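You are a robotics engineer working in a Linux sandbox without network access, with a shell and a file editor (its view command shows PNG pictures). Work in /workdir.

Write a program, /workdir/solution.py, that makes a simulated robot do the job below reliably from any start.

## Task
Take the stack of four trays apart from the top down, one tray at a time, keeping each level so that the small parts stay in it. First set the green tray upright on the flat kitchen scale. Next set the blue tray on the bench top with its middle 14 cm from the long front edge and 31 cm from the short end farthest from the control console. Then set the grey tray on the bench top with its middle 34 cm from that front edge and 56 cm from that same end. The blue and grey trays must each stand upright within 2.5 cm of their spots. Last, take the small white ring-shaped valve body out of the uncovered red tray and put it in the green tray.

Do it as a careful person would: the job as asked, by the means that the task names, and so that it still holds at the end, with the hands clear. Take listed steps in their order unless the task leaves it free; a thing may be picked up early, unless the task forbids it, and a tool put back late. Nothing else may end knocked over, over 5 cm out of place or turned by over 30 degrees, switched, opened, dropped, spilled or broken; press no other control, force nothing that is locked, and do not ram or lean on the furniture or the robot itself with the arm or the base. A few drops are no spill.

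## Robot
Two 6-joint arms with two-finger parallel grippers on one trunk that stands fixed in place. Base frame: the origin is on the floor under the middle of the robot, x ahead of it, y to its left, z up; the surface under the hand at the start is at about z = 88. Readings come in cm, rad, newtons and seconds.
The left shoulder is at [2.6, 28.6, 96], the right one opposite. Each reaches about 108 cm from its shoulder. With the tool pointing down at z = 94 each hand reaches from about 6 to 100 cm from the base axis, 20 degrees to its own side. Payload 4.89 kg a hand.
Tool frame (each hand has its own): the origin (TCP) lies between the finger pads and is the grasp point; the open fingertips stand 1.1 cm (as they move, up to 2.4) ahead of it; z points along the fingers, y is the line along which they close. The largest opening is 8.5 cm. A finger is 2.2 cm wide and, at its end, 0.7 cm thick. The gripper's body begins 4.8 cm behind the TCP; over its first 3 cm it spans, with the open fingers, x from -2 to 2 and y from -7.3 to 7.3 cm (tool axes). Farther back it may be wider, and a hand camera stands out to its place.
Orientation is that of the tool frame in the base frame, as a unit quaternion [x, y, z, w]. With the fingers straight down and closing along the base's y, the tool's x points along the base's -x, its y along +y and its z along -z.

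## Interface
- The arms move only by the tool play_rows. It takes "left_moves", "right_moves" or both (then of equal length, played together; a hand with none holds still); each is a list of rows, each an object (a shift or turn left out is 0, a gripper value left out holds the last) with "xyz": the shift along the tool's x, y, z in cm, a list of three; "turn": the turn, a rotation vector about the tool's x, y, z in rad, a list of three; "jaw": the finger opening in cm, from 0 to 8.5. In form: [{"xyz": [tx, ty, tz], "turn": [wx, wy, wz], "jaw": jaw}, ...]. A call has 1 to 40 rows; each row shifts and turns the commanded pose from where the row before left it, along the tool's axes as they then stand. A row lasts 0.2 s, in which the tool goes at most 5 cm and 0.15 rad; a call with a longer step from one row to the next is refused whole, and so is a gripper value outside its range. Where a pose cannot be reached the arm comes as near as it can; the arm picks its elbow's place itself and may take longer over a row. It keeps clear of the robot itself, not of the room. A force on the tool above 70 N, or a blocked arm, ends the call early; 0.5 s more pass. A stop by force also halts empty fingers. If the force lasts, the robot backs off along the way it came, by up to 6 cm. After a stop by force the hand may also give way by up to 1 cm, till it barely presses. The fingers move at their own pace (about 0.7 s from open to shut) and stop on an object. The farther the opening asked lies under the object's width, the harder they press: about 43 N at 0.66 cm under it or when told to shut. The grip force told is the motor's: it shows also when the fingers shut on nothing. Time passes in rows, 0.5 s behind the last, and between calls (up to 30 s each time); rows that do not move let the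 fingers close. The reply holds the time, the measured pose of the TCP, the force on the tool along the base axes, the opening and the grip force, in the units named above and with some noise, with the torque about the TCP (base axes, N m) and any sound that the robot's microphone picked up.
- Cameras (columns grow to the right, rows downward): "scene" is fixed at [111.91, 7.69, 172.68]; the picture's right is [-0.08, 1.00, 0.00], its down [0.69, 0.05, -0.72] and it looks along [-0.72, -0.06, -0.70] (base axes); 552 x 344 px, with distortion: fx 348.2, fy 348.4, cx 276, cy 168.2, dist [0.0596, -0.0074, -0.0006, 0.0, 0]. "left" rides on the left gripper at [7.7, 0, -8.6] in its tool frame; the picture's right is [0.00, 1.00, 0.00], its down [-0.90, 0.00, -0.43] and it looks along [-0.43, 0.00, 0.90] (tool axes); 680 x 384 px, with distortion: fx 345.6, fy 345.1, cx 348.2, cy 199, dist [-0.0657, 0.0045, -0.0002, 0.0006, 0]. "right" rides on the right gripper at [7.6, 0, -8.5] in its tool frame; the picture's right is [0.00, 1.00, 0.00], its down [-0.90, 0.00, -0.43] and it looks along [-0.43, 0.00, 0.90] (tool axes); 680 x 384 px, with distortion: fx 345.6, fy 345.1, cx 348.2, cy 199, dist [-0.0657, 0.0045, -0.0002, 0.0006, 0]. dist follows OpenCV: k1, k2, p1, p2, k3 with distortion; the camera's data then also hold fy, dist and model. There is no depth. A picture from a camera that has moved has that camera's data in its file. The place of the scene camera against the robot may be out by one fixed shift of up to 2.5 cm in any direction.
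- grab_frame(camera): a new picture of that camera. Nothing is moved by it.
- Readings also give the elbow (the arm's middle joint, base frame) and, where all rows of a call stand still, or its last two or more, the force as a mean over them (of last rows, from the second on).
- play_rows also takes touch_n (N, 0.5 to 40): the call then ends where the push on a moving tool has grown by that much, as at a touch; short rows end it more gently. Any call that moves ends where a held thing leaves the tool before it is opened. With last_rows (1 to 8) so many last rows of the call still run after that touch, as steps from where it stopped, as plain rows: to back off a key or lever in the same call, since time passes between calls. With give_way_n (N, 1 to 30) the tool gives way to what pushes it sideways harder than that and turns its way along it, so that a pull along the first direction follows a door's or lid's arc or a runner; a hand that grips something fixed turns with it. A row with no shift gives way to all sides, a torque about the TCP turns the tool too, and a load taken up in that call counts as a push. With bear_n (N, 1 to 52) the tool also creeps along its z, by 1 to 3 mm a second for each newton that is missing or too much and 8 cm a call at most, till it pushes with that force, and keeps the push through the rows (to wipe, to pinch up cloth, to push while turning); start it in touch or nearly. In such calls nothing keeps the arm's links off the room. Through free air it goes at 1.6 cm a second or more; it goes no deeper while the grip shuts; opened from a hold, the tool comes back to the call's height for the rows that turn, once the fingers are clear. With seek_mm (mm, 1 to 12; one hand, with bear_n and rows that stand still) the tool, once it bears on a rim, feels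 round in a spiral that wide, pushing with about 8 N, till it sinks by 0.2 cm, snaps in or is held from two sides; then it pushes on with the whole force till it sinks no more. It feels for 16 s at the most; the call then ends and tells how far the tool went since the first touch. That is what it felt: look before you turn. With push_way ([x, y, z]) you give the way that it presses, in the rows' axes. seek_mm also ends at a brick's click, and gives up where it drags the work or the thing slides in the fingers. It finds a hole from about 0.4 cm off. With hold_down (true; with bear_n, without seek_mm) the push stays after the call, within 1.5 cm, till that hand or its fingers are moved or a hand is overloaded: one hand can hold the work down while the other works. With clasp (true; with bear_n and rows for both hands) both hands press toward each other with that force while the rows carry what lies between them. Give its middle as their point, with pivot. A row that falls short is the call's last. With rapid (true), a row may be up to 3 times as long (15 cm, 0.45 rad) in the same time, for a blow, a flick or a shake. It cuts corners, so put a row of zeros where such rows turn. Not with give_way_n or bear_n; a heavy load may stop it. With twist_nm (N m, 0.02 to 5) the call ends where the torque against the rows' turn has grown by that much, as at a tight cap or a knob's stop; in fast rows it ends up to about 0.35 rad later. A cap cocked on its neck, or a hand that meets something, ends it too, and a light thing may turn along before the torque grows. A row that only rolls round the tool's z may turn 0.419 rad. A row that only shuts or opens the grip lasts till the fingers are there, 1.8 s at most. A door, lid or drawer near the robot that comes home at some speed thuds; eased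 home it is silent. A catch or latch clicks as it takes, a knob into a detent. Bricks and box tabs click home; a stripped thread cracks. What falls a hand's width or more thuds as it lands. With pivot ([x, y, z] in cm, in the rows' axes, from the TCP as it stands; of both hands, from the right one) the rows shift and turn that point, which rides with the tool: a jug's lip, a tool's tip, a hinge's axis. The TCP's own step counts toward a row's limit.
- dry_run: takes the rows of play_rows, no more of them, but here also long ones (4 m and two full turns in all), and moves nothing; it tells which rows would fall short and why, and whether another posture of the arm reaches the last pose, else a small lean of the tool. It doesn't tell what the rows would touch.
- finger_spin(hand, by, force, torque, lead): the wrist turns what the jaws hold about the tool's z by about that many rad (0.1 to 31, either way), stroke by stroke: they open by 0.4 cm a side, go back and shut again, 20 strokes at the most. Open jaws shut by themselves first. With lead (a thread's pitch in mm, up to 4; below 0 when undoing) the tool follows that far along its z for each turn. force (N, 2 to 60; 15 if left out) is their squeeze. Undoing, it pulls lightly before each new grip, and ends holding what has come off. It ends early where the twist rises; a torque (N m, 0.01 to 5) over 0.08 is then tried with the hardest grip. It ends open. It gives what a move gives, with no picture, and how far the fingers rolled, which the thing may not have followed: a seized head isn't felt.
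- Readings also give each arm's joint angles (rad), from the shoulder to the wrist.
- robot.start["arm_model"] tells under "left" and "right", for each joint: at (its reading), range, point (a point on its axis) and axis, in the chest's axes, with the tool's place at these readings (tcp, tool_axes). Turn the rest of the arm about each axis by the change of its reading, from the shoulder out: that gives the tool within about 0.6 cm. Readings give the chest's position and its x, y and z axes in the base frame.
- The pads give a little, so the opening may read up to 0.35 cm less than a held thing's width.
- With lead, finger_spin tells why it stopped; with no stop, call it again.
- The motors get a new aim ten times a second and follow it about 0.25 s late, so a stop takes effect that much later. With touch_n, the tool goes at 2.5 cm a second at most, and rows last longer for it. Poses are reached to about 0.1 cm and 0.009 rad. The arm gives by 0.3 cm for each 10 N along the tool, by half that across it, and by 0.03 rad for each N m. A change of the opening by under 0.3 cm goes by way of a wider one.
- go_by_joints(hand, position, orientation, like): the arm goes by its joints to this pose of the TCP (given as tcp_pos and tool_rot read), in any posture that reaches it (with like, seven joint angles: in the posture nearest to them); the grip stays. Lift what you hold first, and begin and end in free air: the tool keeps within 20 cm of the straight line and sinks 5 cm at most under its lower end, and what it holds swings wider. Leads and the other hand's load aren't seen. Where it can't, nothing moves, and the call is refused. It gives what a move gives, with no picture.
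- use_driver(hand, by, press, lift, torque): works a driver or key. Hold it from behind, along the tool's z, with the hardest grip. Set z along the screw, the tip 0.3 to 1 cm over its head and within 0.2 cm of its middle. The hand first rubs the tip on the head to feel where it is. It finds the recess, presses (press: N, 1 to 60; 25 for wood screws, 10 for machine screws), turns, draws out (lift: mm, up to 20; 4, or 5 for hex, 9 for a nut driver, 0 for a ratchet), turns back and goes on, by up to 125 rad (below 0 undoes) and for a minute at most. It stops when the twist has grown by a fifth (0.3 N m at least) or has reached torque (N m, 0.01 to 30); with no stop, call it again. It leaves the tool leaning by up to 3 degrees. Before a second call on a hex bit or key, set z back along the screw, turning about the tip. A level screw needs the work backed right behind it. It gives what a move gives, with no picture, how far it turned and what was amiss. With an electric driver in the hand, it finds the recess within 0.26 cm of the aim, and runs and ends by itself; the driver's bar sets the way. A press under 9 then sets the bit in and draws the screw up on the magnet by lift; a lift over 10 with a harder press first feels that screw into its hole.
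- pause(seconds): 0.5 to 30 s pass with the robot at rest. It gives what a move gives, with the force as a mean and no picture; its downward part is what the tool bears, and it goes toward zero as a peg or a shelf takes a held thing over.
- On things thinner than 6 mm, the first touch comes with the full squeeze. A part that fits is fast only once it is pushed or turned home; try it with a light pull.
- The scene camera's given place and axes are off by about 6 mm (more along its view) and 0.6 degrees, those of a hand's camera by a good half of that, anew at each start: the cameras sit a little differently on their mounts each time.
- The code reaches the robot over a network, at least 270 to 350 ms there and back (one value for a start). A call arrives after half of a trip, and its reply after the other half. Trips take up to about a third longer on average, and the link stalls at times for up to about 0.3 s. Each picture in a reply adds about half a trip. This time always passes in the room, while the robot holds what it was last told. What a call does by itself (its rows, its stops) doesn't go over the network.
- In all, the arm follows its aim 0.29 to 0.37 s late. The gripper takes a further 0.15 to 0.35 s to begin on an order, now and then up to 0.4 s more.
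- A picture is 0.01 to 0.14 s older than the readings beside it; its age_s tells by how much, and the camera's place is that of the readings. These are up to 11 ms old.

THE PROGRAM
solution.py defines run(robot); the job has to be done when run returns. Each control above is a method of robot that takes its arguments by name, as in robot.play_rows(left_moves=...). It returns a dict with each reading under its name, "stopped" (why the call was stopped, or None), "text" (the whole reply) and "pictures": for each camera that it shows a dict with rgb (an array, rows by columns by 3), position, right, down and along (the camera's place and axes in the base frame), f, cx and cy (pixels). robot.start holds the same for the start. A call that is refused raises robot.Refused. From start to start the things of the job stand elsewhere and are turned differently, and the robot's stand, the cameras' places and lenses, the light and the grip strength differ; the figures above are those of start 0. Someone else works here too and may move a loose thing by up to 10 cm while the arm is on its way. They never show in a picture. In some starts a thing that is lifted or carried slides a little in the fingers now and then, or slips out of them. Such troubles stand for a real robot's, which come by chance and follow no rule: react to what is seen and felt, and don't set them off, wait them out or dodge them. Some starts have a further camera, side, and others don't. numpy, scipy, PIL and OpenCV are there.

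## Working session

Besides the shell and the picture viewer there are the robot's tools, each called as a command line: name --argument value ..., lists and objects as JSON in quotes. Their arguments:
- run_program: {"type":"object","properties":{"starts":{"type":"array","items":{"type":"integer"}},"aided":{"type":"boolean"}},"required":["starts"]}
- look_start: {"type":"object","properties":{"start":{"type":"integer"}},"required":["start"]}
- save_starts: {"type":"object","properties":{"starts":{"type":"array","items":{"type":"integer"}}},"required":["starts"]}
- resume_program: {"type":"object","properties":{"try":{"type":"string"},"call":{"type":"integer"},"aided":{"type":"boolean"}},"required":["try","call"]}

Start 0 reads:
clock: 0.0
left_tcp_pos: [43.7, 18.48, 124.32]
left_tool_rot: [0.0, 1.0, 0.0, 0.0]
left_contact_force: [-0.5, 0.2, 0.5]
left_moment: [0.01, 0.01, 0.01]
left_width: 8.52
left_grip_force: 0.0
left_joint angles: [0.251, -0.129, 0.0, 1.433, 1.304, 1.571, 0.251]
left_elbow: [0.66, 42.75, 138.25]
right_tcp_pos: [32.35, -21.4, 133.59]
right_tool_rot: [0.0, 1.0, 0.0, 0.0]
right_contact_force: [-0.6, 0.0, -0.8]
right_moment: [0.02, -0.01, 0.01]
right_width: 8.53
right_grip_force: 0.0
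right_joint angles: [0.251, -0.295, 0.0, 1.297, 1.002, 1.571, 0.251]
right_elbow: [-6.05, -44.44, 136.81]
chest position: [-0.01, 0.01, 96.0]
chest axes: [[1.0, -0.0002, 0.0], [0.0002, 1.0, 0.0], [0.0, 0.0, 1.0]]
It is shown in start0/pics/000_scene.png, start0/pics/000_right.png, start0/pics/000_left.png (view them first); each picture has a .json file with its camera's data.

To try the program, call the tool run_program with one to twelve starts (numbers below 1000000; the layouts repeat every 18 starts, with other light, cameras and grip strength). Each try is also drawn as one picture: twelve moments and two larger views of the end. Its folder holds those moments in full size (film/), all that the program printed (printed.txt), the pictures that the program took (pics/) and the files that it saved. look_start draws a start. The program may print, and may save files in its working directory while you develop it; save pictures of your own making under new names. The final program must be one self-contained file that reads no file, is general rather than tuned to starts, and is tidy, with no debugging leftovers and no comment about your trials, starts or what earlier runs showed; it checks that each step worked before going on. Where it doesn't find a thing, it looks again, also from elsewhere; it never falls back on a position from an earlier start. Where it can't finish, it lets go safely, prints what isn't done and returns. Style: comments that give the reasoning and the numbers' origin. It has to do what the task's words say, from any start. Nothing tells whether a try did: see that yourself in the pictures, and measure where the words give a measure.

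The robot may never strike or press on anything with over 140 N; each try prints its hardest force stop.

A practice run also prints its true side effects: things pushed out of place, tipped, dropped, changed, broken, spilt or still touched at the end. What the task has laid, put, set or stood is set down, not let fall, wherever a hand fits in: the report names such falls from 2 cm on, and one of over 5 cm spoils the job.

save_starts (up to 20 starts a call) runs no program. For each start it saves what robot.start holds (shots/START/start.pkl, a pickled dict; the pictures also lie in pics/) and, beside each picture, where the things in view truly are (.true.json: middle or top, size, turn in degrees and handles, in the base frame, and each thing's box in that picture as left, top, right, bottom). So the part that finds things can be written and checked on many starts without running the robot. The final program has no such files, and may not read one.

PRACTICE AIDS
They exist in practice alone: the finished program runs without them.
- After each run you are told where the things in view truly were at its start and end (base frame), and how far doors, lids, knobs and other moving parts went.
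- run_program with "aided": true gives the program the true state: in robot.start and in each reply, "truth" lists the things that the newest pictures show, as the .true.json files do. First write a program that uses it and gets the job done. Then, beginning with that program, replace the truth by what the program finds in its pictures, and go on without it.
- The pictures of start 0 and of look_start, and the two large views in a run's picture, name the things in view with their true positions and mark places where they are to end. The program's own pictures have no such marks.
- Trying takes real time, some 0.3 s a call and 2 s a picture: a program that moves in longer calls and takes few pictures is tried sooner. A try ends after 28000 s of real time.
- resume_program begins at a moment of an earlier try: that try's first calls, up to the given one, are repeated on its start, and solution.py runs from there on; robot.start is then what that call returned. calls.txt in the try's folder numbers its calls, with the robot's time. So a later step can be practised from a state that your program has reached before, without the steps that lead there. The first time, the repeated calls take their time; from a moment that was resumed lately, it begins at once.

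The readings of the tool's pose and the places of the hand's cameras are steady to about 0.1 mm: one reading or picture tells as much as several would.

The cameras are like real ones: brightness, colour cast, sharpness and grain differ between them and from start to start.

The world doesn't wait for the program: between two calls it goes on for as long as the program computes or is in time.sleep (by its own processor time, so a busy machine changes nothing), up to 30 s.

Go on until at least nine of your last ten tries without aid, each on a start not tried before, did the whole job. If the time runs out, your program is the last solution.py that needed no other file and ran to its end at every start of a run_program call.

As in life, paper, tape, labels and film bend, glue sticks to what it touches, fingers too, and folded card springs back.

```bash
cd /workdir; ls -laR . | head -50; cat start0/pics/*.json; nproc; free -g; python3 -c "import cv2, scipy, numpy, sys; print(cv2.__version__, scipy.__version__, numpy.__version__, sys.version)"
```

```text
.:
total 16
drwxr-xr-x  4 agent agent 4096 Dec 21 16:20 .
drwxr-xr-x 22 root  root  4096 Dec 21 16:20 ..
drwxr-xr-x  2 agent agent 4096 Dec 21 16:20 pics
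drwxr-xr-x  3 agent agent 4096 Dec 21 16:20 start0

./pics:
total 8
drwxr-xr-x 2 agent agent 4096 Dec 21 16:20 .
drwxr-xr-x 4 agent agent 4096 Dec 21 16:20 ..

./start0:
total 12
drwxr-xr-x 3 agent agent 4096 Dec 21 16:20 .
drwxr-xr-x 4 agent agent 4096 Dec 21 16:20 ..
drwxr-xr-x 2 agent agent 4096 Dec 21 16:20 pics

./start0/pics:
total 844
drwxr-xr-x 2 agent agent   4096 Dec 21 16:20 .
drwxr-xr-x 3 agent agent   4096 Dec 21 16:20 ..
-rw-r--r-- 1 agent agent    272 Jan  1  1970 000_left.json
-rw-r--r-- 1 agent agent 301808 Jan  1  1970 000_left.png
-rw-r--r-- 1 agent agent    274 Jan  1  1970 000_right.json
-rw-r--r-- 1 agent agent 303552 Jan  1  1970 000_right.png
-rw-r--r-- 1 agent agent    271 Jan  1  1970 000_scene.json
-rw-r--r-- 1 agent agent 229968 Jan  1  1970 000_scene.png
{"position": [36.0, 18.47, 132.82], "right": [0.0009, 1.0, -0.0018], "down": [0.9036, -0.0001, 0.4285], "along": [0.4285, -0.002, -0.9036], "f": 345.6, "cx": 348.2, "cy": 199.0, "fy": 345.1, "dist": [-0.0657, 0.0045, -0.0002, 0.0006, 0], "model": "radial", "age_s": 0.032}{"position": [24.58, -21.43, 142.03], "right": [0.0003, 1.0, -0.0019], "down": [0.9035, 0.0006, 0.4285], "along": [0.4285, -0.0018, -0.9035], "f": 345.6, "cx": 348.2, "cy": 199.0, "fy": 345.1, "dist": [-0.0657, 0.0045, -0.0002, 0.0006, 0], "model": "radial", "age_s": 0.048}{"position": [111.91, 7.69, 172.68], "right": [-0.0774, 0.997, 0.0], "down": [0.6936, 0.0539, -0.7183], "along": [-0.7161, -0.0556, -0.6957], "f": 348.2, "cx": 276.0, "cy": 168.2, "fy": 348.4, "dist": [0.0596, -0.0074, -0.0006, 0.0, 0], "model": "radial", "age_s": 0.112}2
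               total        used        free      shared  buff/cache   available
Mem:               3           0           3           0           0           3
Swap:              0           0           0
4.12.0 1.16.1 2.3.5 3.13.15 (main, Aug  5 2026, 12:25:43) [GCC 15.3.0]
```

View /workdir/start0/pics/000_scene.png

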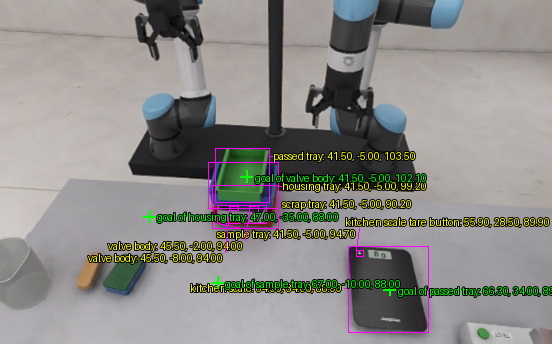

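View /workdir/start0/pics/000_left.png

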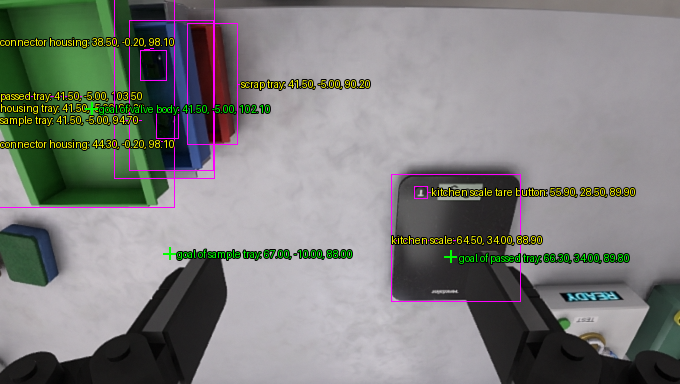

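View /workdir/start0/pics/000_right.png

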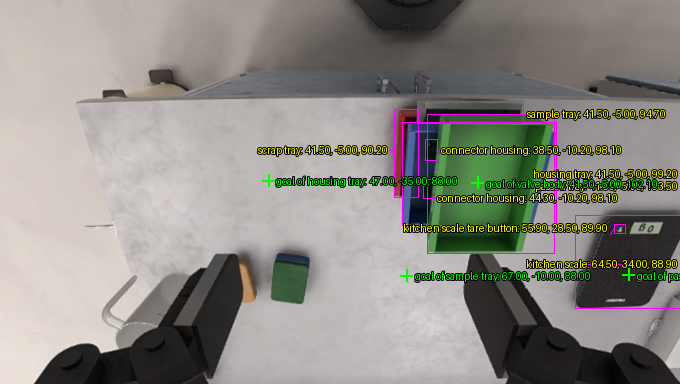

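save_starts --starts '[0,1,2,3,4,5,6,7,8,9,10,11,12,13,14,15,16,17]'

```text
shots/0: start.pkl, pics/000_scene.true.json, pics/000_right.true.json, pics/000_left.true.json
shots/1: start.pkl, pics/000_scene.true.json, pics/000_right.true.json, pics/000_left.true.json, pics/000_side.true.json
shots/2: start.pkl, pics/000_scene.true.json, pics/000_right.true.json, pics/000_left.true.json, pics/000_side.true.json
shots/3: start.pkl, pics/000_scene.true.json, pics/000_right.true.json, pics/000_left.true.json, pics/000_side.true.json
shots/4: start.pkl, pics/000_scene.true.json, pics/000_right.true.json, pics/000_left.true.json, pics/000_side.true.json
shots/5: start.pkl, pics/000_scene.true.json, pics/000_right.true.json, pics/000_left.true.json, pics/000_side.true.json
shots/6: start.pkl, pics/000_scene.true.json, pics/000_right.true.json, pics/000_left.true.json, pics/000_side.true.json
shots/7: start.pkl, pics/000_scene.true.json, pics/000_right.true.json, pics/000_left.true.json, pics/000_side.true.json
shots/8: start.pkl, pics/000_scene.true.json, pics/000_right.true.json, pics/000_left.true.json, pics/000_side.true.json
shots/9: start.pkl, pics/000_scene.true.json, pics/000_right.true.json, pics/000_left.true.json, pics/000_side.true.json
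shots/10: start.pkl, pics/000_scene.true.json, pics/000_right.true.json, pics/000_left.true.json, pics/000_side.true.json
shots/11: start.pkl, pics/000_scene.true.json, pics/000_right.true.json, pics/000_left.true.json, pics/000_side.true.json
shots/12: start.pkl, pics/000_scene.true.json, pics/000_right.true.json, pics/000_left.true.json, pics/000_side.true.json
shots/13: start.pkl, pics/000_scene.true.json, pics/000_right.true.json, pics/000_left.true.json, pics/000_side.true.json
shots/14: start.pkl, pics/000_scene.true.json, pics/000_right.true.json, pics/000_left.true.json, pics/000_side.true.json
shots/15: start.pkl, pics/000_scene.true.json, pics/000_right.true.json, pics/000_left.true.json, pics/000_side.true.json
shots/16: start.pkl, pics/000_scene.true.json, pics/000_right.true.json, pics/000_left.true.json, pics/000_side.true.json
shots/17: start.pkl, pics/000_scene.true.json, pics/000_right.true.json, pics/000_left.true.json, pics/000_side.true.json
```

```bash
cd /workdir; ls shots/1/pics; cat shots/0/pics/000_scene.true.json; echo; cat shots/0/pics/000_left.true.json; echo; python3 -c "
import pickle
d=pickle.load(open('shots/1/start.pkl','rb'))
for k,v in d.items():
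    if k=='pictures':
        for c,p in v.items():
            print(c,{a:(b if a!='rgb' else b.shape) for a,b in p.items()})
    else: print(k,repr(v))
"
```

```text
000_left.json
000_left.png
000_left.true.json
000_right.json
000_right.png
000_right.true.json
000_scene.json
000_scene.png
000_scene.true.json
000_side.json
000_side.png
000_side.true.json
{"time_s": 0.0, "things": [{"name": "passed tray", "centre": [41.5, -5.0, 103.5], "size": [17.3, 12.6, 4.0], "yaw": 0.0, "tilt": 0, "foot_top_z": [101.5, 105.5], "box": [215, 148, 269, 202]}, {"name": "kitchen scale pan", "top": [66.3, 34.0, 89.8], "size": [14.6, 14.0], "yaw": -90.0}, {"name": "housing tray", "centre": [41.5, -5.0, 99.2], "size": [13.3, 18.6, 4.5], "yaw": 0.0, "tilt": 0, "foot_top_z": [97.0, 101.5], "box": [208, 162, 278, 208]}, {"name": "bench top", "top": [55.0, 30.0, 88.0], "size": [160.0, 34.0], "yaw": -90.0}, {"name": "sample tray", "centre": [41.5, -5.0, 94.7], "size": [13.3, 18.6, 4.5], "yaw": -90.0, "tilt": 0, "foot_top_z": [92.5, 97.0], "box": [217, 205, 266, 223]}, {"name": "connector housing", "centre": [44.3, -0.2, 98.1], "size": [2.6, 1.3, 1.7], "yaw": -27.0, "tilt": 0, "foot_top_z": [97.3, 99.0]}, {"name": "connector housing", "centre": [38.5, -0.2, 98.1], "size": [2.6, 1.3, 1.7], "yaw": -2.0, "tilt": 0, "foot_top_z": [97.3, 99.0]}, {"name": "valve body", "centre": [45.5, -2.0, 94.0], "size": [2.6, 2.6, 2.5], "yaw": -56.0, "tilt": 0, "foot_top_z": [92.8, 95.3], "box": [249, 206, 258, 212]}, {"name": "connector housing", "centre": [38.5, -10.2, 98.1], "size": [2.6, 1.3, 1.7], "yaw": -9.0, "tilt": 0, "foot_top_z": [97.3, 99.0]}, {"name": "kitchen scale tare button", "centre": [55.9, 28.5, 89.9], "handles": [[55.9, 28.5, 90.1]], "moves": "slides", "axis": [0.0, 0.0, -1.0], "now": -0.0, "shut_open":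 [0.0, 0.2], "box": [356, 250, 363, 256]}, {"name": "connector housing", "centre": [44.3, -10.2, 98.1], "size": [2.6, 1.3, 1.7], "yaw": 3.0, "tilt": 0, "foot_top_z": [97.3, 99.0]}, {"name": "valve body", "centre": [45.5, -8.0, 94.0], "size": [2.6, 2.6, 2.5], "yaw": -39.0, "tilt": 0, "foot_top_z": [92.8, 95.3], "box": [229, 206, 238, 210]}, {"name": "scrap tray", "centre": [41.5, -5.0, 90.2], "size": [13.3, 18.6, 4.5], "yaw": 0.0, "tilt": 0, "foot_top_z": [88.0, 92.5], "box": [212, 185, 278, 228]}, {"name": "kitchen scale", "centre": [64.5, 34.0, 88.9], "size": [17.0, 22.0, 1.8], "yaw": -90.0, "tilt": 0, "foot_top_z": [88.0, 89.8], "box": [348, 246, 428, 332]}]}
{"time_s": 0.0, "things": [{"name": "passed tray", "centre": [41.5, -5.0, 103.5], "size": [17.3, 12.6, 4.0], "yaw": 0.0, "tilt": 0, "foot_top_z": [101.5, 105.5], "box": [-12, -13, 174, 207]}, {"name": "kitchen scale pan", "top": [66.3, 34.0, 89.8], "size": [14.6, 14.0], "yaw": -90.0}, {"name": "housing tray", "centre": [41.5, -5.0, 99.2], "size": [13.3, 18.6, 4.5], "yaw": 0.0, "tilt": 0, "foot_top_z": [97.0, 101.5], "box": [129, 20, 213, 170]}, {"name": "bench top", "top": [55.0, 30.0, 88.0], "size": [160.0, 34.0], "yaw": -90.0}, {"name": "sample tray", "centre": [41.5, -5.0, 94.7], "size": [13.3, 18.6, 4.5], "yaw": -90.0, "tilt": 0, "foot_top_z": [92.5, 97.0], "box": [114, -9, 214, 178]}, {"name": "connector housing", "centre": [44.3, -0.2, 98.1], "size": [2.6, 1.3, 1.7], "yaw": -27.0, "tilt": 0, "foot_top_z": [97.3, 99.0], "box": [156, 109, 178, 138]}, {"name": "connector housing", "centre": [38.5, -0.2, 98.1], "size": [2.6, 1.3, 1.7], "yaw": -2.0, "tilt": 0, "foot_top_z": [97.3, 99.0], "box": [140, 50, 166, 80]}, {"name": "valve body", "centre": [45.5, -2.0, 94.0], "size": [2.6, 2.6, 2.5], "yaw": -56.0, "tilt":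 0, "foot_top_z": [92.8, 95.3]}, {"name": "connector housing", "centre": [38.5, -10.2, 98.1], "size": [2.6, 1.3, 1.7], "yaw": -9.0, "tilt": 0, "foot_top_z": [97.3, 99.0]}, {"name": "kitchen scale tare button", "centre": [55.9, 28.5, 89.9], "handles": [[55.9, 28.5, 90.1]], "moves": "slides", "axis": [0.0, 0.0, -1.0], "now": -0.0, "shut_open": [0.0, 0.2], "box": [414, 186, 427, 198]}, {"name": "connector housing", "centre": [44.3, -10.2, 98.1], "size": [2.6, 1.3, 1.7], "yaw": 3.0, "tilt": 0, "foot_top_z": [97.3, 99.0]}, {"name": "valve body", "centre": [45.5, -8.0, 94.0], "size": [2.6, 2.6, 2.5], "yaw": -39.0, "tilt": 0, "foot_top_z": [92.8, 95.3]}, {"name": "scrap tray", "centre": [41.5, -5.0, 90.2], "size": [13.3, 18.6, 4.5], "yaw": 0.0, "tilt": 0, "foot_top_z": [88.0, 92.5], "box": [187, 23, 237, 144]}, {"name": "kitchen scale", "centre": [64.5, 34.0, 88.9], "size": [17.0, 22.0, 1.8], "yaw": -90.0, "tilt": 0, "foot_top_z": [88.0, 89.8], "box": [391, 174, 520, 301]}]}
stopped None
text 'clock: 0.0\nleft_tcp_pos: [37.93, 8.24, 131.57]\nleft_tool_rot: [0.0, 1.0, 0.0, 0.0]\nleft_contact_force: [-0.5, 0.4, -0.1]\nleft_moment: [-0.03, -0.03, 0.03]\nleft_width: 8.53\nleft_grip_force: 0.1\nleft_joint angles: [0.52, -0.016, 0.0, 1.129, 1.114, 1.571, 0.52]\nleft_elbow: [5.0, 41.64, 138.22]\nright_tcp_pos: [41.05, -23.67, 127.98]\nright_tool_rot: [0.0, 1.0, 0.0, 0.0]\nright_contact_force: [0.4, 0.6, 0.2]\nright_moment: [-0.01, -0.01, -0.05]\nright_width: 8.54\nright_grip_force: 0.1\nright_joint angles: [0.136, -0.216, 0.0, 1.403, 1.189, 1.571, 0.138]\nright_elbow: [-3.14, -42.01, 137.51]\nchest position: [0.0, 0.0, 96.0]\nchest axes: [[1.0, -0.0002, 0.0], [0.0002, 1.0, 0.0], [0.0, 0.0, 1.0]]'
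clock 0.0
left_tcp_pos [37.93, 8.24, 131.57]
left_tool_rot [0.0, 1.0, 0.0, 0.0]
left_contact_force [-0.5, 0.4, -0.1]
left_moment [-0.03, -0.03, 0.03]
left_width 8.53
left_grip_force 0.1
left_joint angles [0.52, -0.016, 0.0, 1.129, 1.114, 1.571, 0.52]
left_elbow [5.0, 41.64, 138.22]
right_tcp_pos [41.05, -23.67, 127.98]
right_tool_rot [0.0, 1.0, 0.0, 0.0]
right_contact_force [0.4, 0.6, 0.2]
right_moment [-0.01, -0.01, -0.05]
right_width 8.54
right_grip_force 0.1
right_joint angles [0.136, -0.216, 0.0, 1.403, 1.189, 1.571, 0.138]
right_elbow [-3.14, -42.01, 137.51]
chest position [0.0, 0.0, 96.0]
chest axes [[1.0, -0.0002, 0.0], [0.0002, 1.0, 0.0], [0.0, 0.0, 1.0]]
scene {'position': array([145.83, -26.26, 183.53]), 'right': array([0.2846, 0.9586, 0.    ]), 'down': array([ 0.5585, -0.1658, -0.8128]), 'along': array([-0.7792,  0.2313, -0.5826]), 'f': 463.1, 'cx': 276.0, 'cy': 168.2, 'fy': 463.4, 'dist': array([ 0.0596, -0.0074, -0.0006,  0.    ,  0.    ]), 'model': 'radial', 'age_s': 0.104, 'rgb': (344, 552, 3)}
right {'position': array([ 33.27, -23.55, 136.54]), 'right': array([ 8.e-04,  1.e+00, -8.e-04]), 'down': array([ 9.024e-01, -4.000e-04,  4.309e-01]), 'along': array([ 0.4309, -0.0011, -0.9024]), 'f': 345.6, 'cx': 348.2, 'cy': 199.0, 'fy': 345.1, 'dist': array([-0.0657,  0.0045, -0.0002,  0.0006,  0.    ]), 'model': 'radial', 'age_s': 0.125, 'rgb': (384, 680, 3)}
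left {'position': array([ 30.23,   8.24, 140.12]), 'right': array([ 9.e-04,  1.e+00, -7.e-04]), 'down': array([ 9.029e-01, -5.000e-04,  4.299e-01]), 'along': array([ 4.299e-01, -9.000e-04, -9.029e-01]), 'f': 345.6, 'cx': 348.2, 'cy': 199.0, 'fy': 345.1, 'dist': array([-0.0657,  0.0045, -0.0002,  0.0006,  0.    ]), 'model': 'radial', 'age_s': 0.124, 'rgb': (384, 680, 3)}
side {'position': array([182.51,  17.1 , 205.96]), 'right': array([-0.112 ,  0.9937,  0.    ]), 'down': array([ 0.5811,  0.0655, -0.8112]), 'along': array([-0.8061, -0.0908, -0.5848]), 'f': 756.4, 'cx': 448.1, 'cy': 265.8, 'fy': 757.0, 'dist': array([ 0.0167,  0.0019, -0.0009,  0.0003,  0.    ]), 'model': 'radial', 'age_s': 0.132, 'rgb': (552, 888, 3)}
arm_model {'left': {'at': [0.52081, -0.01606, 0.0, 1.12975, 1.11369, 1.5708, 0.52063], 'range': [[-2.96706, 2.96706], [-1.65806, 1.95477], [0.0, 0.0], [0.03491, 2.86234], [-1.15192, 4.76475], [-2.96706, 2.96706], [-3.05433, 3.05433]], 'point': [[6.0, 42.0, 0.0], [-0.87, 30.03, 0.0], [-0.87, 30.03, 0.0], [5.06, 41.73, 42.49], [35.57, 24.23, 59.8], [29.25, 13.21, 59.8], [37.92, 8.24, 49.8]], 'axis': [[0.0, 0.0, -1.0], [0.4976, 0.8674, 0.0], [0.0, 0.0, 0.0], [0.4976, 0.8674, 0.0], [-0.4976, -0.8674, 0.0], [0.8674, -0.4976, 0.0], [0.0, 0.0001, 1.0]], 'slides': [False, False, False, False, False, False, False], 'tcp': [37.92, 8.23, 35.59], 'tool_axes': [[-1.0, 0.0002, 0.0], [0.0002, 1.0, -0.0001], [0.0, -0.0001, -1.0]]}, 'right': {'at': [0.13683, -0.21625, 0.0, 1.40342, 1.18805, 1.5708, 0.13701], 'range': [[-2.96706, 2.96706], [-1.65806, 1.95477], [0.0, 0.0], [0.03491, 2.86234], [-1.15192, 4.76475], [-2.96706, 2.96706], [-3.05433, 3.05433]], 'point': [[6.0, -42.0, 0.0], [4.12, -28.33, 0.0], [4.12, -28.33, 0.0], [-3.13, -42.55, 41.51], [32.89, -37.59, 56.18], [31.15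, -25.01, 56.18], [41.07, -23.65, 46.18]], 'axis': [[0.0, 0.0, 1.0], [-0.1364, 0.9907, 0.0], [0.0, 0.0, 0.0], [-0.1364, 0.9907, 0.0], [0.1364, -0.9907, 0.0], [-0.9907, -0.1364, -0.0007], [0.0007, 0.0001, -1.0]], 'slides': [False, False, False, False, False, False, False], 'tcp': [41.08, -23.64, 31.98], 'tool_axes': [[-1.0, 0.0002, -0.0007], [0.0002, 1.0, 0.0001], [0.0007, 0.0001, -1.0]]}}
```

```bash
cd /workdir; cat > summ.py <<'E'
import json,glob,pickle,sys
for s in range(18):
    th={}
    for f in glob.glob(f'shots/{s}/pics/*.true.json'):
        for t in json.load(open(f))['things']:
            th[(t['name'],tuple(t.get('centre',t.get('top'))))]=t
    d=pickle.load(open(f'shots/{s}/start.pkl','rb'))
    print('==',s,d['left_tcp_pos'],d['right_tcp_pos'],{c:(p['rgb'].shape[:2],p['f'],list(p['position'].round())) for c,p in d['pictures'].items() if c in('scene',)})
    for k in sorted(th):
        t=th[k]
        if 'connector' in k[0]: continue
        print('   ',k[0],k[1],t.get('size'),t.get('yaw'))
E
python3 summ.py | sed 's/np.float64//g'
python3 - <<'E'
from PIL import Image, ImageDraw
for name,cam in (('sc','scene'),):
  for part in range(2):
    M=Image.new('RGB',(552*3,344*3))
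    for i in range(9):
        s=part*9+i
        im=Image.open(f'/workdir/shots/{s}/pics/000_{cam}.png').convert('RGB').resize((552,344))
        ImageDraw.Draw(im).text((3,3),str(s),fill='red')
        M.paste(im,((i%3)*552,(i//3)*344))
    M.save(f'/tmp/{name}{part}.png')
E
```

```text
== 0 [43.7, 18.48, 124.32] [32.35, -21.4, 133.59] {'scene': ((344, 552), 348.2, [(112.0), (8.0), (173.0)])}
    bench top (55.0, 30.0, 88.0) [160.0, 34.0] -90.0
    housing tray (41.5, -5.0, 99.2) [13.3, 18.6, 4.5] 0.0
    kitchen scale (64.5, 34.0, 88.9) [17.0, 22.0, 1.8] -90.0
    kitchen scale pan (66.3, 34.0, 89.8) [14.6, 14.0] -90.0
    kitchen scale tare button (55.9, 28.5, 89.9) None None
    passed tray (41.5, -5.0, 103.5) [17.3, 12.6, 4.0] 0.0
    sample tray (41.5, -5.0, 94.7) [13.3, 18.6, 4.5] -90.0
    scrap tray (41.5, -5.0, 90.2) [13.3, 18.6, 4.5] 0.0
    valve body (45.5, -8.0, 94.0) [2.6, 2.6, 2.5] -39.0
    valve body (45.5, -2.0, 94.0) [2.6, 2.6, 2.5] -56.0
== 1 [37.93, 8.24, 131.57] [41.05, -23.67, 127.98] {'scene': ((344, 552), 463.1, [(146.0), (-26.0), (184.0)])}
    bench top (60.0, 30.0, 88.0) [160.0, 34.0] -90.0
    housing tray (43.8, -5.0, 99.2) [13.3, 18.6, 4.5] 0.0
    kitchen scale pan (68.6, 34.0, 89.8) [14.6, 14.0] -90.0
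    passed tray (43.8, -5.0, 103.5) [17.3, 12.6, 4.0] 0.0
    sample tray (43.8, -5.0, 94.7) [13.3, 18.6, 4.5] -90.0
    scrap tray (43.8, -5.0, 90.2) [13.3, 18.6, 4.5] 0.0
    valve body (47.8, -8.0, 94.0) [2.6, 2.6, 2.5] -39.0
    valve body (47.8, -2.0, 94.0) [2.6, 2.6, 2.5] -56.0
== 2 [37.42, 10.25, 131.63] [35.55, -15.57, 132.59] {'scene': ((344, 552), 463.1, [(175.0), (172.0), (173.0)])}
    bench top (60.0, 35.0, 88.0) [160.0, 34.0] -90.0
    housing tray (52.0, -4.2, 99.2) [13.3, 18.6, 4.5] 0.0
    kitchen scale pan (76.8, 34.8, 89.8) [14.6, 14.0] -90.0
    passed tray (52.0, -4.2, 103.5) [17.3, 12.6, 4.0] 0.0
    sample tray (52.0, -4.2, 94.7) [13.3, 18.6, 4.5] -90.0
    valve body (47.5, -7.2, 94.0) [2.6, 2.6, 2.5] -73.0
    valve body (56.0, -7.2, 94.0) [2.6, 2.6, 2.5] -39.0
    valve body (56.0, -1.2, 94.0) [2.6, 2.6, 2.5] -56.0
== 3 [43.27, 19.43, 126.41] [37.52, -9.98, 130.26] {'scene': ((344, 552), 463.1, [(214.0), (230.0), (156.0)])}
    bench top (60.0, 40.0, 88.0) [160.0, 34.0] -90.0
    housing tray (52.0, 1.3, 99.2) [13.3, 18.6, 4.5] 0.0
    kitchen scale pan (76.8, 40.3, 89.8) [14.6, 14.0] -90.0
    passed tray (52.0, 1.3, 103.5) [17.3, 12.6, 4.0] 0.0
    sample tray (52.0, 1.3, 94.7) [13.3, 18.6, 4.5] -90.0
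    scrap tray (52.0, 1.3, 90.2) [13.3, 18.6, 4.5] 0.0
    valve body (56.0, -1.7, 94.0) [2.6, 2.6, 2.5] -39.0
    valve body (56.0, 4.3, 94.0) [2.6, 2.6, 2.5] -56.0
== 4 [32.21, 21.66, 131.27] [37.24, -10.92, 129.24] {'scene': ((344, 552), 463.1, [(113.0), (-97.0), (142.0)])}
    bench top (55.0, 40.0, 88.0) [160.0, 34.0] -90.0
    housing tray (47.0, 10.8, 99.2) [13.3, 18.6, 4.5] 0.0
    kitchen scale pan (71.8, 49.8, 89.8) [14.6, 14.0] -90.0
    passed tray (47.0, 10.8, 103.5) [17.3, 12.6, 4.0] 0.0
    sample tray (47.0, 10.8, 94.7) [13.3, 18.6, 4.5] -90.0
    valve body (47.0, 10.8, 89.4) [2.6, 2.6, 2.3] -90.0
    valve body (51.0, 7.8, 94.0) [2.6, 2.6, 2.5] -39.0
    valve body (51.0, 13.8, 94.0) [2.6, 2.6, 2.5] -56.0
== 5 [33.94, 18.82, 129.68] [37.42, -10.32, 127.7] {'scene': ((344, 552), 463.1, [(74.0), (-109.0), (148.0)])}
    bench top (50.0, 40.0, 88.0) [160.0, 34.0] -90.0
    housing tray (42.0, 10.7, 99.2) [13.3, 18.6, 4.5] 0.0
    kitchen scale pan (66.8, 49.7, 89.8) [14.6, 14.0] -90.0
    passed tray (42.0, 10.7, 103.5) [17.3, 12.6, 4.0] 0.0
    sample tray (42.0, 10.7, 94.7) [13.3, 18.6, 4.5] -90.0
    scrap tray (42.0, 10.7, 90.2) [13.3, 18.6, 4.5] 0.0
    valve body (42.0, 10.7, 89.4) [2.6, 2.6, 2.3] -90.0
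    valve body (46.0, 7.7, 94.0) [2.6, 2.6, 2.5] -39.0
    valve body (46.0, 13.7, 94.0) [2.6, 2.6, 2.5] -56.0
== 6 [48.18, 28.64, 124.29] [37.88, -8.31, 124.29] {'scene': ((344, 552), 463.1, [(26.0), (-113.0), (147.0)])}
    bench top (55.0, 35.0, 88.0) [160.0, 34.0] -90.0
    housing tray (47.0, 5.9, 99.2) [13.3, 18.6, 4.5] 0.0
    kitchen scale pan (71.8, 44.9, 89.8) [14.6, 14.0] -90.0
    kitchen scale tare button (61.4, 39.4, 89.9) None None
    passed tray (47.0, 5.9, 103.5) [17.3, 12.6, 4.0] 0.0
    sample tray (47.0, 5.9, 94.7) [13.3, 18.6, 4.5] -90.0
    scrap tray (47.0, 5.9, 90.2) [13.3, 18.6, 4.5] 0.0
    valve body (47.0, 5.9, 89.4) [2.6, 2.6, 2.3] -90.0
    valve body (51.0, 2.9, 94.0) [2.6, 2.6, 2.5] -39.0
    valve body (51.0, 8.9, 94.0) [2.6, 2.6, 2.5] -56.0
== 7 [34.73, 17.33, 128.29] [43.7, -18.47, 124.29] {'scene': ((344, 552), 463.1, [(12.0), (-245.0), (206.0)])}
    bench top (50.0, 40.0, 88.0) [160.0, 34.0] -90.0
    housing tray (42.0, -0.4, 99.2) [13.3, 18.6, 4.5] 0.0
    kitchen scale pan (66.8, 38.6, 89.8) [14.6, 14.0] -90.0
    nail brush (62.0, -32.0, 89.7) [9.5, 3.6, 3.4] 5.0
    passed tray (42.0, -0.4, 103.5) [17.3, 12.6, 4.0] 0.0
    sample tray (42.0, -0.4, 94.7) [13.3, 18.6, 4.5] -90.0
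    scrap tray (42.0, -0.4, 90.2) [13.3, 18.6, 4.5] 0.0
    sponge (62.0, -23.0, 89.6) None None
    valve body (46.0, -3.4, 94.0) [2.6, 2.6, 2.5] -39.0
    valve body (46.0, 2.6, 94.0) [2.6, 2.6, 2.5] -56.0
== 8 [35.6, 15.41, 131.92] [36.98, -11.77, 127.11] {'scene': ((344, 552), 463.1, [(-7.0), (-190.0), (181.0)])}
    bench top (55.0, 35.0, 88.0) [160.0, 34.0] -90.0
    housing tray (47.0, 3.4, 99.2) [13.3, 18.6, 4.5] 0.0
    kitchen scale pan (71.8, 42.4, 89.8) [14.6, 14.0] -90.0
    passed tray (47.0, 3.4, 103.5) [17.3, 12.6, 4.0] 0.0
    sample tray (47.0, 3.4, 94.7) [13.3, 18.6, 4.5] -90.0
    scrap tray (47.0, 3.4, 90.2) [13.3, 18.6, 4.5] 0.0
    valve body (47.0, 3.4, 89.4) [2.6, 2.6, 2.3] -90.0
== 9 [39.69, 25.98, 130.1] [37.82, -8.53, 124.32] {'scene': ((344, 552), 463.1, [(65.0), (-248.0), (207.0)])}
    bench top (60.0, 40.0, 88.0) [160.0, 34.0] -90.0
    housing tray (46.7, 5.0, 99.2) [13.3, 18.6, 4.5] 0.0
    kitchen scale pan (71.5, 44.0, 89.8) [14.6, 14.0] -90.0
    passed tray (46.7, 5.0, 103.5) [17.3, 12.6, 4.0] 0.0
    sample tray (46.7, 5.0, 94.7) [13.3, 18.6, 4.5] -90.0
    scrap tray (46.7, 5.0, 90.2) [13.3, 18.6, 4.5] 0.0
    valve body (50.7, 2.0, 94.0) [2.6, 2.6, 2.5] -39.0
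    valve body (50.7, 8.0, 94.0) [2.6, 2.6, 2.5] -56.0
== 10 [44.97, 15.05, 124.29] [37.21, -11.1, 124.3] {'scene': ((344, 552), 463.1, [(157.0), (-170.0), (168.0)])}
    bench top (55.0, 35.0, 88.0) [160.0, 34.0] -90.0
    housing tray (43.8, 0.0, 99.2) [13.3, 18.6, 4.5] 0.0
    kitchen scale pan (68.6, 39.0, 89.8) [14.6, 14.0] -90.0
    kitchen scale tare button (58.2, 33.5, 89.9) None None
    passed tray (43.8, 0.0, 103.5) [17.3, 12.6, 4.0] 0.0
    sample tray (43.8, 0.0, 94.7) [13.3, 18.6, 4.5] -90.0
    scrap tray (43.8, 0.0, 90.2) [13.3, 18.6, 4.5] 0.0
    valve body (47.8, -3.0, 94.0) [2.6, 2.6, 2.5] -39.0
    valve body (47.8, 3.0, 94.0) [2.6, 2.6, 2.5] -56.0
== 11 [51.59, 32.32, 124.29] [37.06, -11.51, 131.62] {'scene': ((344, 552), 463.1, [(102.0), (-248.0), (209.0)])}
    bench top (55.0, 35.0, 88.0) [160.0, 34.0] -90.0
    housing tray (47.0, 6.8, 99.2) [13.3, 18.6, 4.5] 0.0
    kitchen scale (70.0, 45.8, 88.9) [17.0, 22.0, 1.8] -90.0
    kitchen scale pan (71.8, 45.8, 89.8) [14.6, 14.0] -90.0
    kitchen scale tare button (61.4, 40.3, 89.9) None None
    passed tray (47.0, 6.8, 103.5) [17.3, 12.6, 4.0] 0.0
    sample tray (47.0, 6.8, 94.7) [13.3, 18.6, 4.5] -90.0
    scrap tray (47.0, 6.8, 90.2) [13.3, 18.6, 4.5] 0.0
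    sealing screw (81.7, 63.0, 113.8) None None
    valve body (51.0, 3.8, 94.0) [2.6, 2.6, 2.5] -39.0
    valve body (51.0, 9.8, 94.0) [2.6, 2.6, 2.5] -56.0
== 12 [41.96, 22.13, 126.64] [37.98, -7.93, 124.32] {'scene': ((344, 552), 463.1, [(104.0), (-139.0), (159.0)])}
    bench top (60.0, 40.0, 88.0) [160.0, 34.0] -90.0
    housing tray (48.2, 5.0, 99.2) [13.3, 18.6, 4.5] 0.0
    kitchen scale pan (73.0, 44.0, 89.8) [14.6, 14.0] -90.0
    passed tray (48.2, 5.0, 103.5) [17.3, 12.6, 4.0] 0.0
    sample tray (48.2, 5.0, 94.7) [13.3, 18.6, 4.5] -90.0
    scrap tray (48.2, 5.0, 90.2) [13.3, 18.6, 4.5] 0.0
    valve body (52.2, 2.0, 94.0) [2.6, 2.6, 2.5] -39.0
    valve body (52.2, 8.0, 94.0) [2.6, 2.6, 2.5] -56.0
== 13 [43.16, 19.69, 124.3] [37.62, -9.51, 128.35] {'scene': ((344, 552), 463.1, [(79.0), (-191.0), (180.0)])}
    bench top (55.0, 40.0, 88.0) [160.0, 34.0] -90.0
    housing tray (39.0, 5.0, 99.2) [13.3, 18.6, 4.5] 0.0
    kitchen scale pan (63.8, 44.0, 89.8) [14.6, 14.0] -90.0
    kitchen scale tare button (53.4, 38.5, 89.9) None None
    passed tray (39.0, 5.0, 103.5) [17.3, 12.6, 4.0] 0.0
    sample tray (39.0, 5.0, 94.7) [13.3, 18.6, 4.5] -90.0
    scrap tray (39.0, 5.0, 90.2) [13.3, 18.6, 4.5] 0.0
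    valve body (43.0, 2.0, 94.0) [2.6, 2.6, 2.5] -39.0
    valve body (43.0, 8.0, 94.0) [2.6, 2.6, 2.5] -56.0
== 14 [35.63, 15.3, 130.95] [45.0, -15.08, 124.31] {'scene': ((344, 552), 463.1, [(56.0), (-154.0), (165.0)])}
    bench top (55.0, 30.0, 88.0) [160.0, 34.0] -90.0
    housing tray (47.0, 1.8, 99.2) [13.3, 18.6, 4.5] 0.0
    kitchen scale pan (71.8, 40.8, 89.8) [14.6, 14.0] -90.0
    passed tray (47.0, 1.8, 103.5) [17.3, 12.6, 4.0] 0.0
    sample tray (47.0, 1.8, 94.7) [13.3, 18.6, 4.5] -90.0
    scrap tray (47.0, 1.8, 90.2) [13.3, 18.6, 4.5] 0.0
    sponge (67.0, -33.0, 89.6) None None
    valve body (51.0, -1.2, 94.0) [2.6, 2.6, 2.5] -39.0
    valve body (51.0, 4.8, 94.0) [2.6, 2.6, 2.5] -56.0
== 15 [35.3, 16.13, 131.62] [40.65, -24.45, 129.15] {'scene': ((344, 552), 463.1, [(-14.0), (-186.0), (174.0)])}
    bench top (60.0, 35.0, 88.0) [160.0, 34.0] -90.0
    housing tray (52.0, -4.3, 99.2) [13.3, 18.6, 4.5] 0.0
    kitchen scale pan (76.8, 34.7, 89.8) [14.6, 14.0] -90.0
    passed tray (52.0, -4.3, 103.5) [17.3, 12.6, 4.0] 0.0
    sample tray (52.0, -4.3, 94.7) [13.3, 18.6, 4.5] -90.0
    valve body (47.5, -7.3, 94.0) [2.6, 2.6, 2.5] -73.0
    valve body (56.0, -7.3, 94.0) [2.6, 2.6, 2.5] -39.0
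    valve body (56.0, -1.3, 94.0) [2.6, 2.6, 2.5] -56.0
== 16 [37.5, 9.97, 124.3] [42.23, -21.48, 127.01] {'scene': ((344, 552), 463.1, [(52.0), (-257.0), (201.0)])}
    bench top (55.0, 30.0, 88.0) [160.0, 34.0] -90.0
    housing tray (47.0, -8.6, 99.2) [13.3, 18.6, 4.5] 0.0
    kitchen scale pan (71.8, 30.4, 89.8) [14.6, 14.0] -90.0
    kitchen scale tare button (61.4, 24.9, 89.9) None None
    passed tray (47.0, -8.6, 103.5) [17.3, 12.6, 4.0] 0.0
    sample tray (47.0, -8.6, 94.7) [13.3, 18.6, 4.5] -90.0
    scrap tray (47.0, -8.6, 90.2) [13.3, 18.6, 4.5] 0.0
    valve body (51.0, -11.6, 94.0) [2.6, 2.6, 2.5] -39.0
    valve body (51.0, -5.6, 94.0) [2.6, 2.6, 2.5] -56.0
== 17 [44.66, 15.93, 124.32] [40.14, -25.21, 127.9] {'scene': ((344, 552), 463.1, [(43.0), (-202.0), (178.0)])}
    bench top (55.0, 30.0, 88.0) [160.0, 34.0] -90.0
    housing tray (47.0, -8.6, 99.2) [13.3, 18.6, 4.5] 0.0
    kitchen scale pan (71.8, 30.4, 89.8) [14.6, 14.0] -90.0
    kitchen scale tare button (61.4, 24.9, 89.9) None None
    passed tray (47.0, -8.6, 103.5) [17.3, 12.6, 4.0] 0.0
    sample tray (47.0, -8.6, 94.7) [13.3, 18.6, 4.5] -90.0
    scrap tray (47.0, -8.6, 90.2) [13.3, 18.6, 4.5] 0.0
    valve body (51.0, -11.6, 94.0) [2.6, 2.6, 2.5] -39.0
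    valve body (51.0, -5.6, 94.0) [2.6, 2.6, 2.5] -56.0
```

View /tmp/sc0.png

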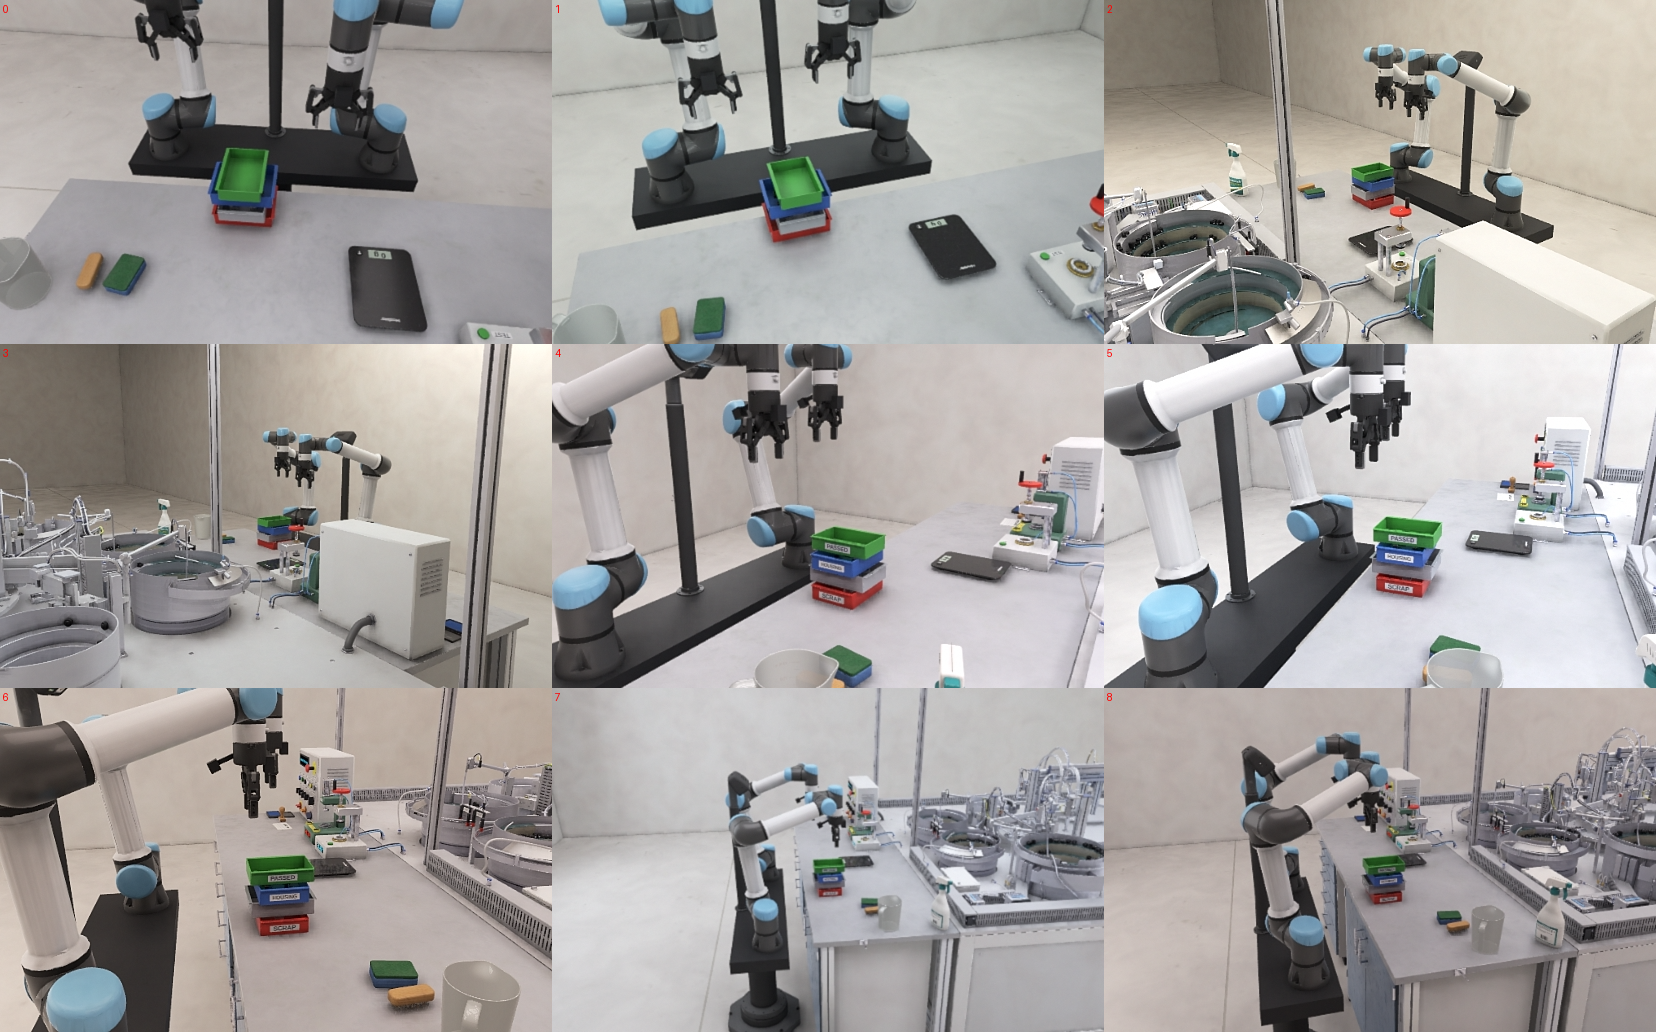

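View /tmp/sc1.png

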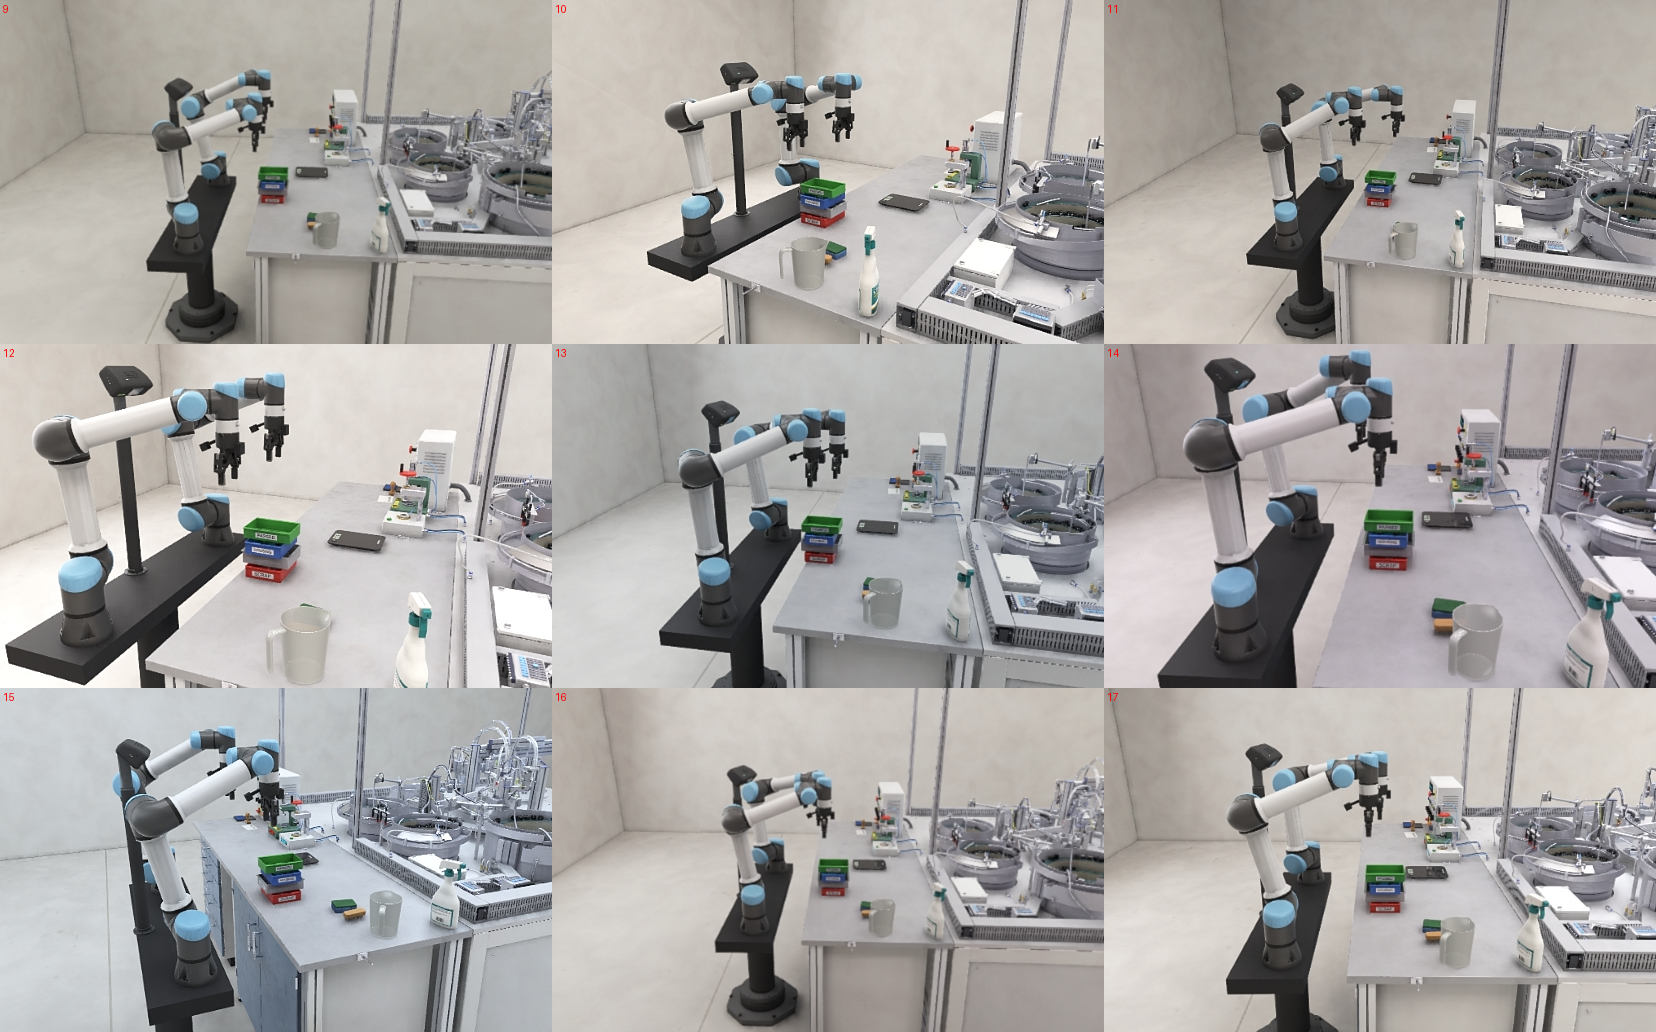

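```bash
cd /workdir; python3 - <<'E'
from PIL import Image, ImageDraw
M=Image.new('RGB',(510*3,288*4))
for k,s in enumerate([0,2,4,6,9,13]):
    for j,cam in enumerate(('right','left')):
        i=k*2+j
        im=Image.open(f'/workdir/shots/{s}/pics/000_{cam}.png').convert('RGB').resize((510,288))
        ImageDraw.Draw(im).text((3,3),f'{s} {cam}',fill='red')
        M.paste(im,((i%3)*510,(i//3)*288))
M.save('/tmp/h.png')
E
```

```text
(no output)
```

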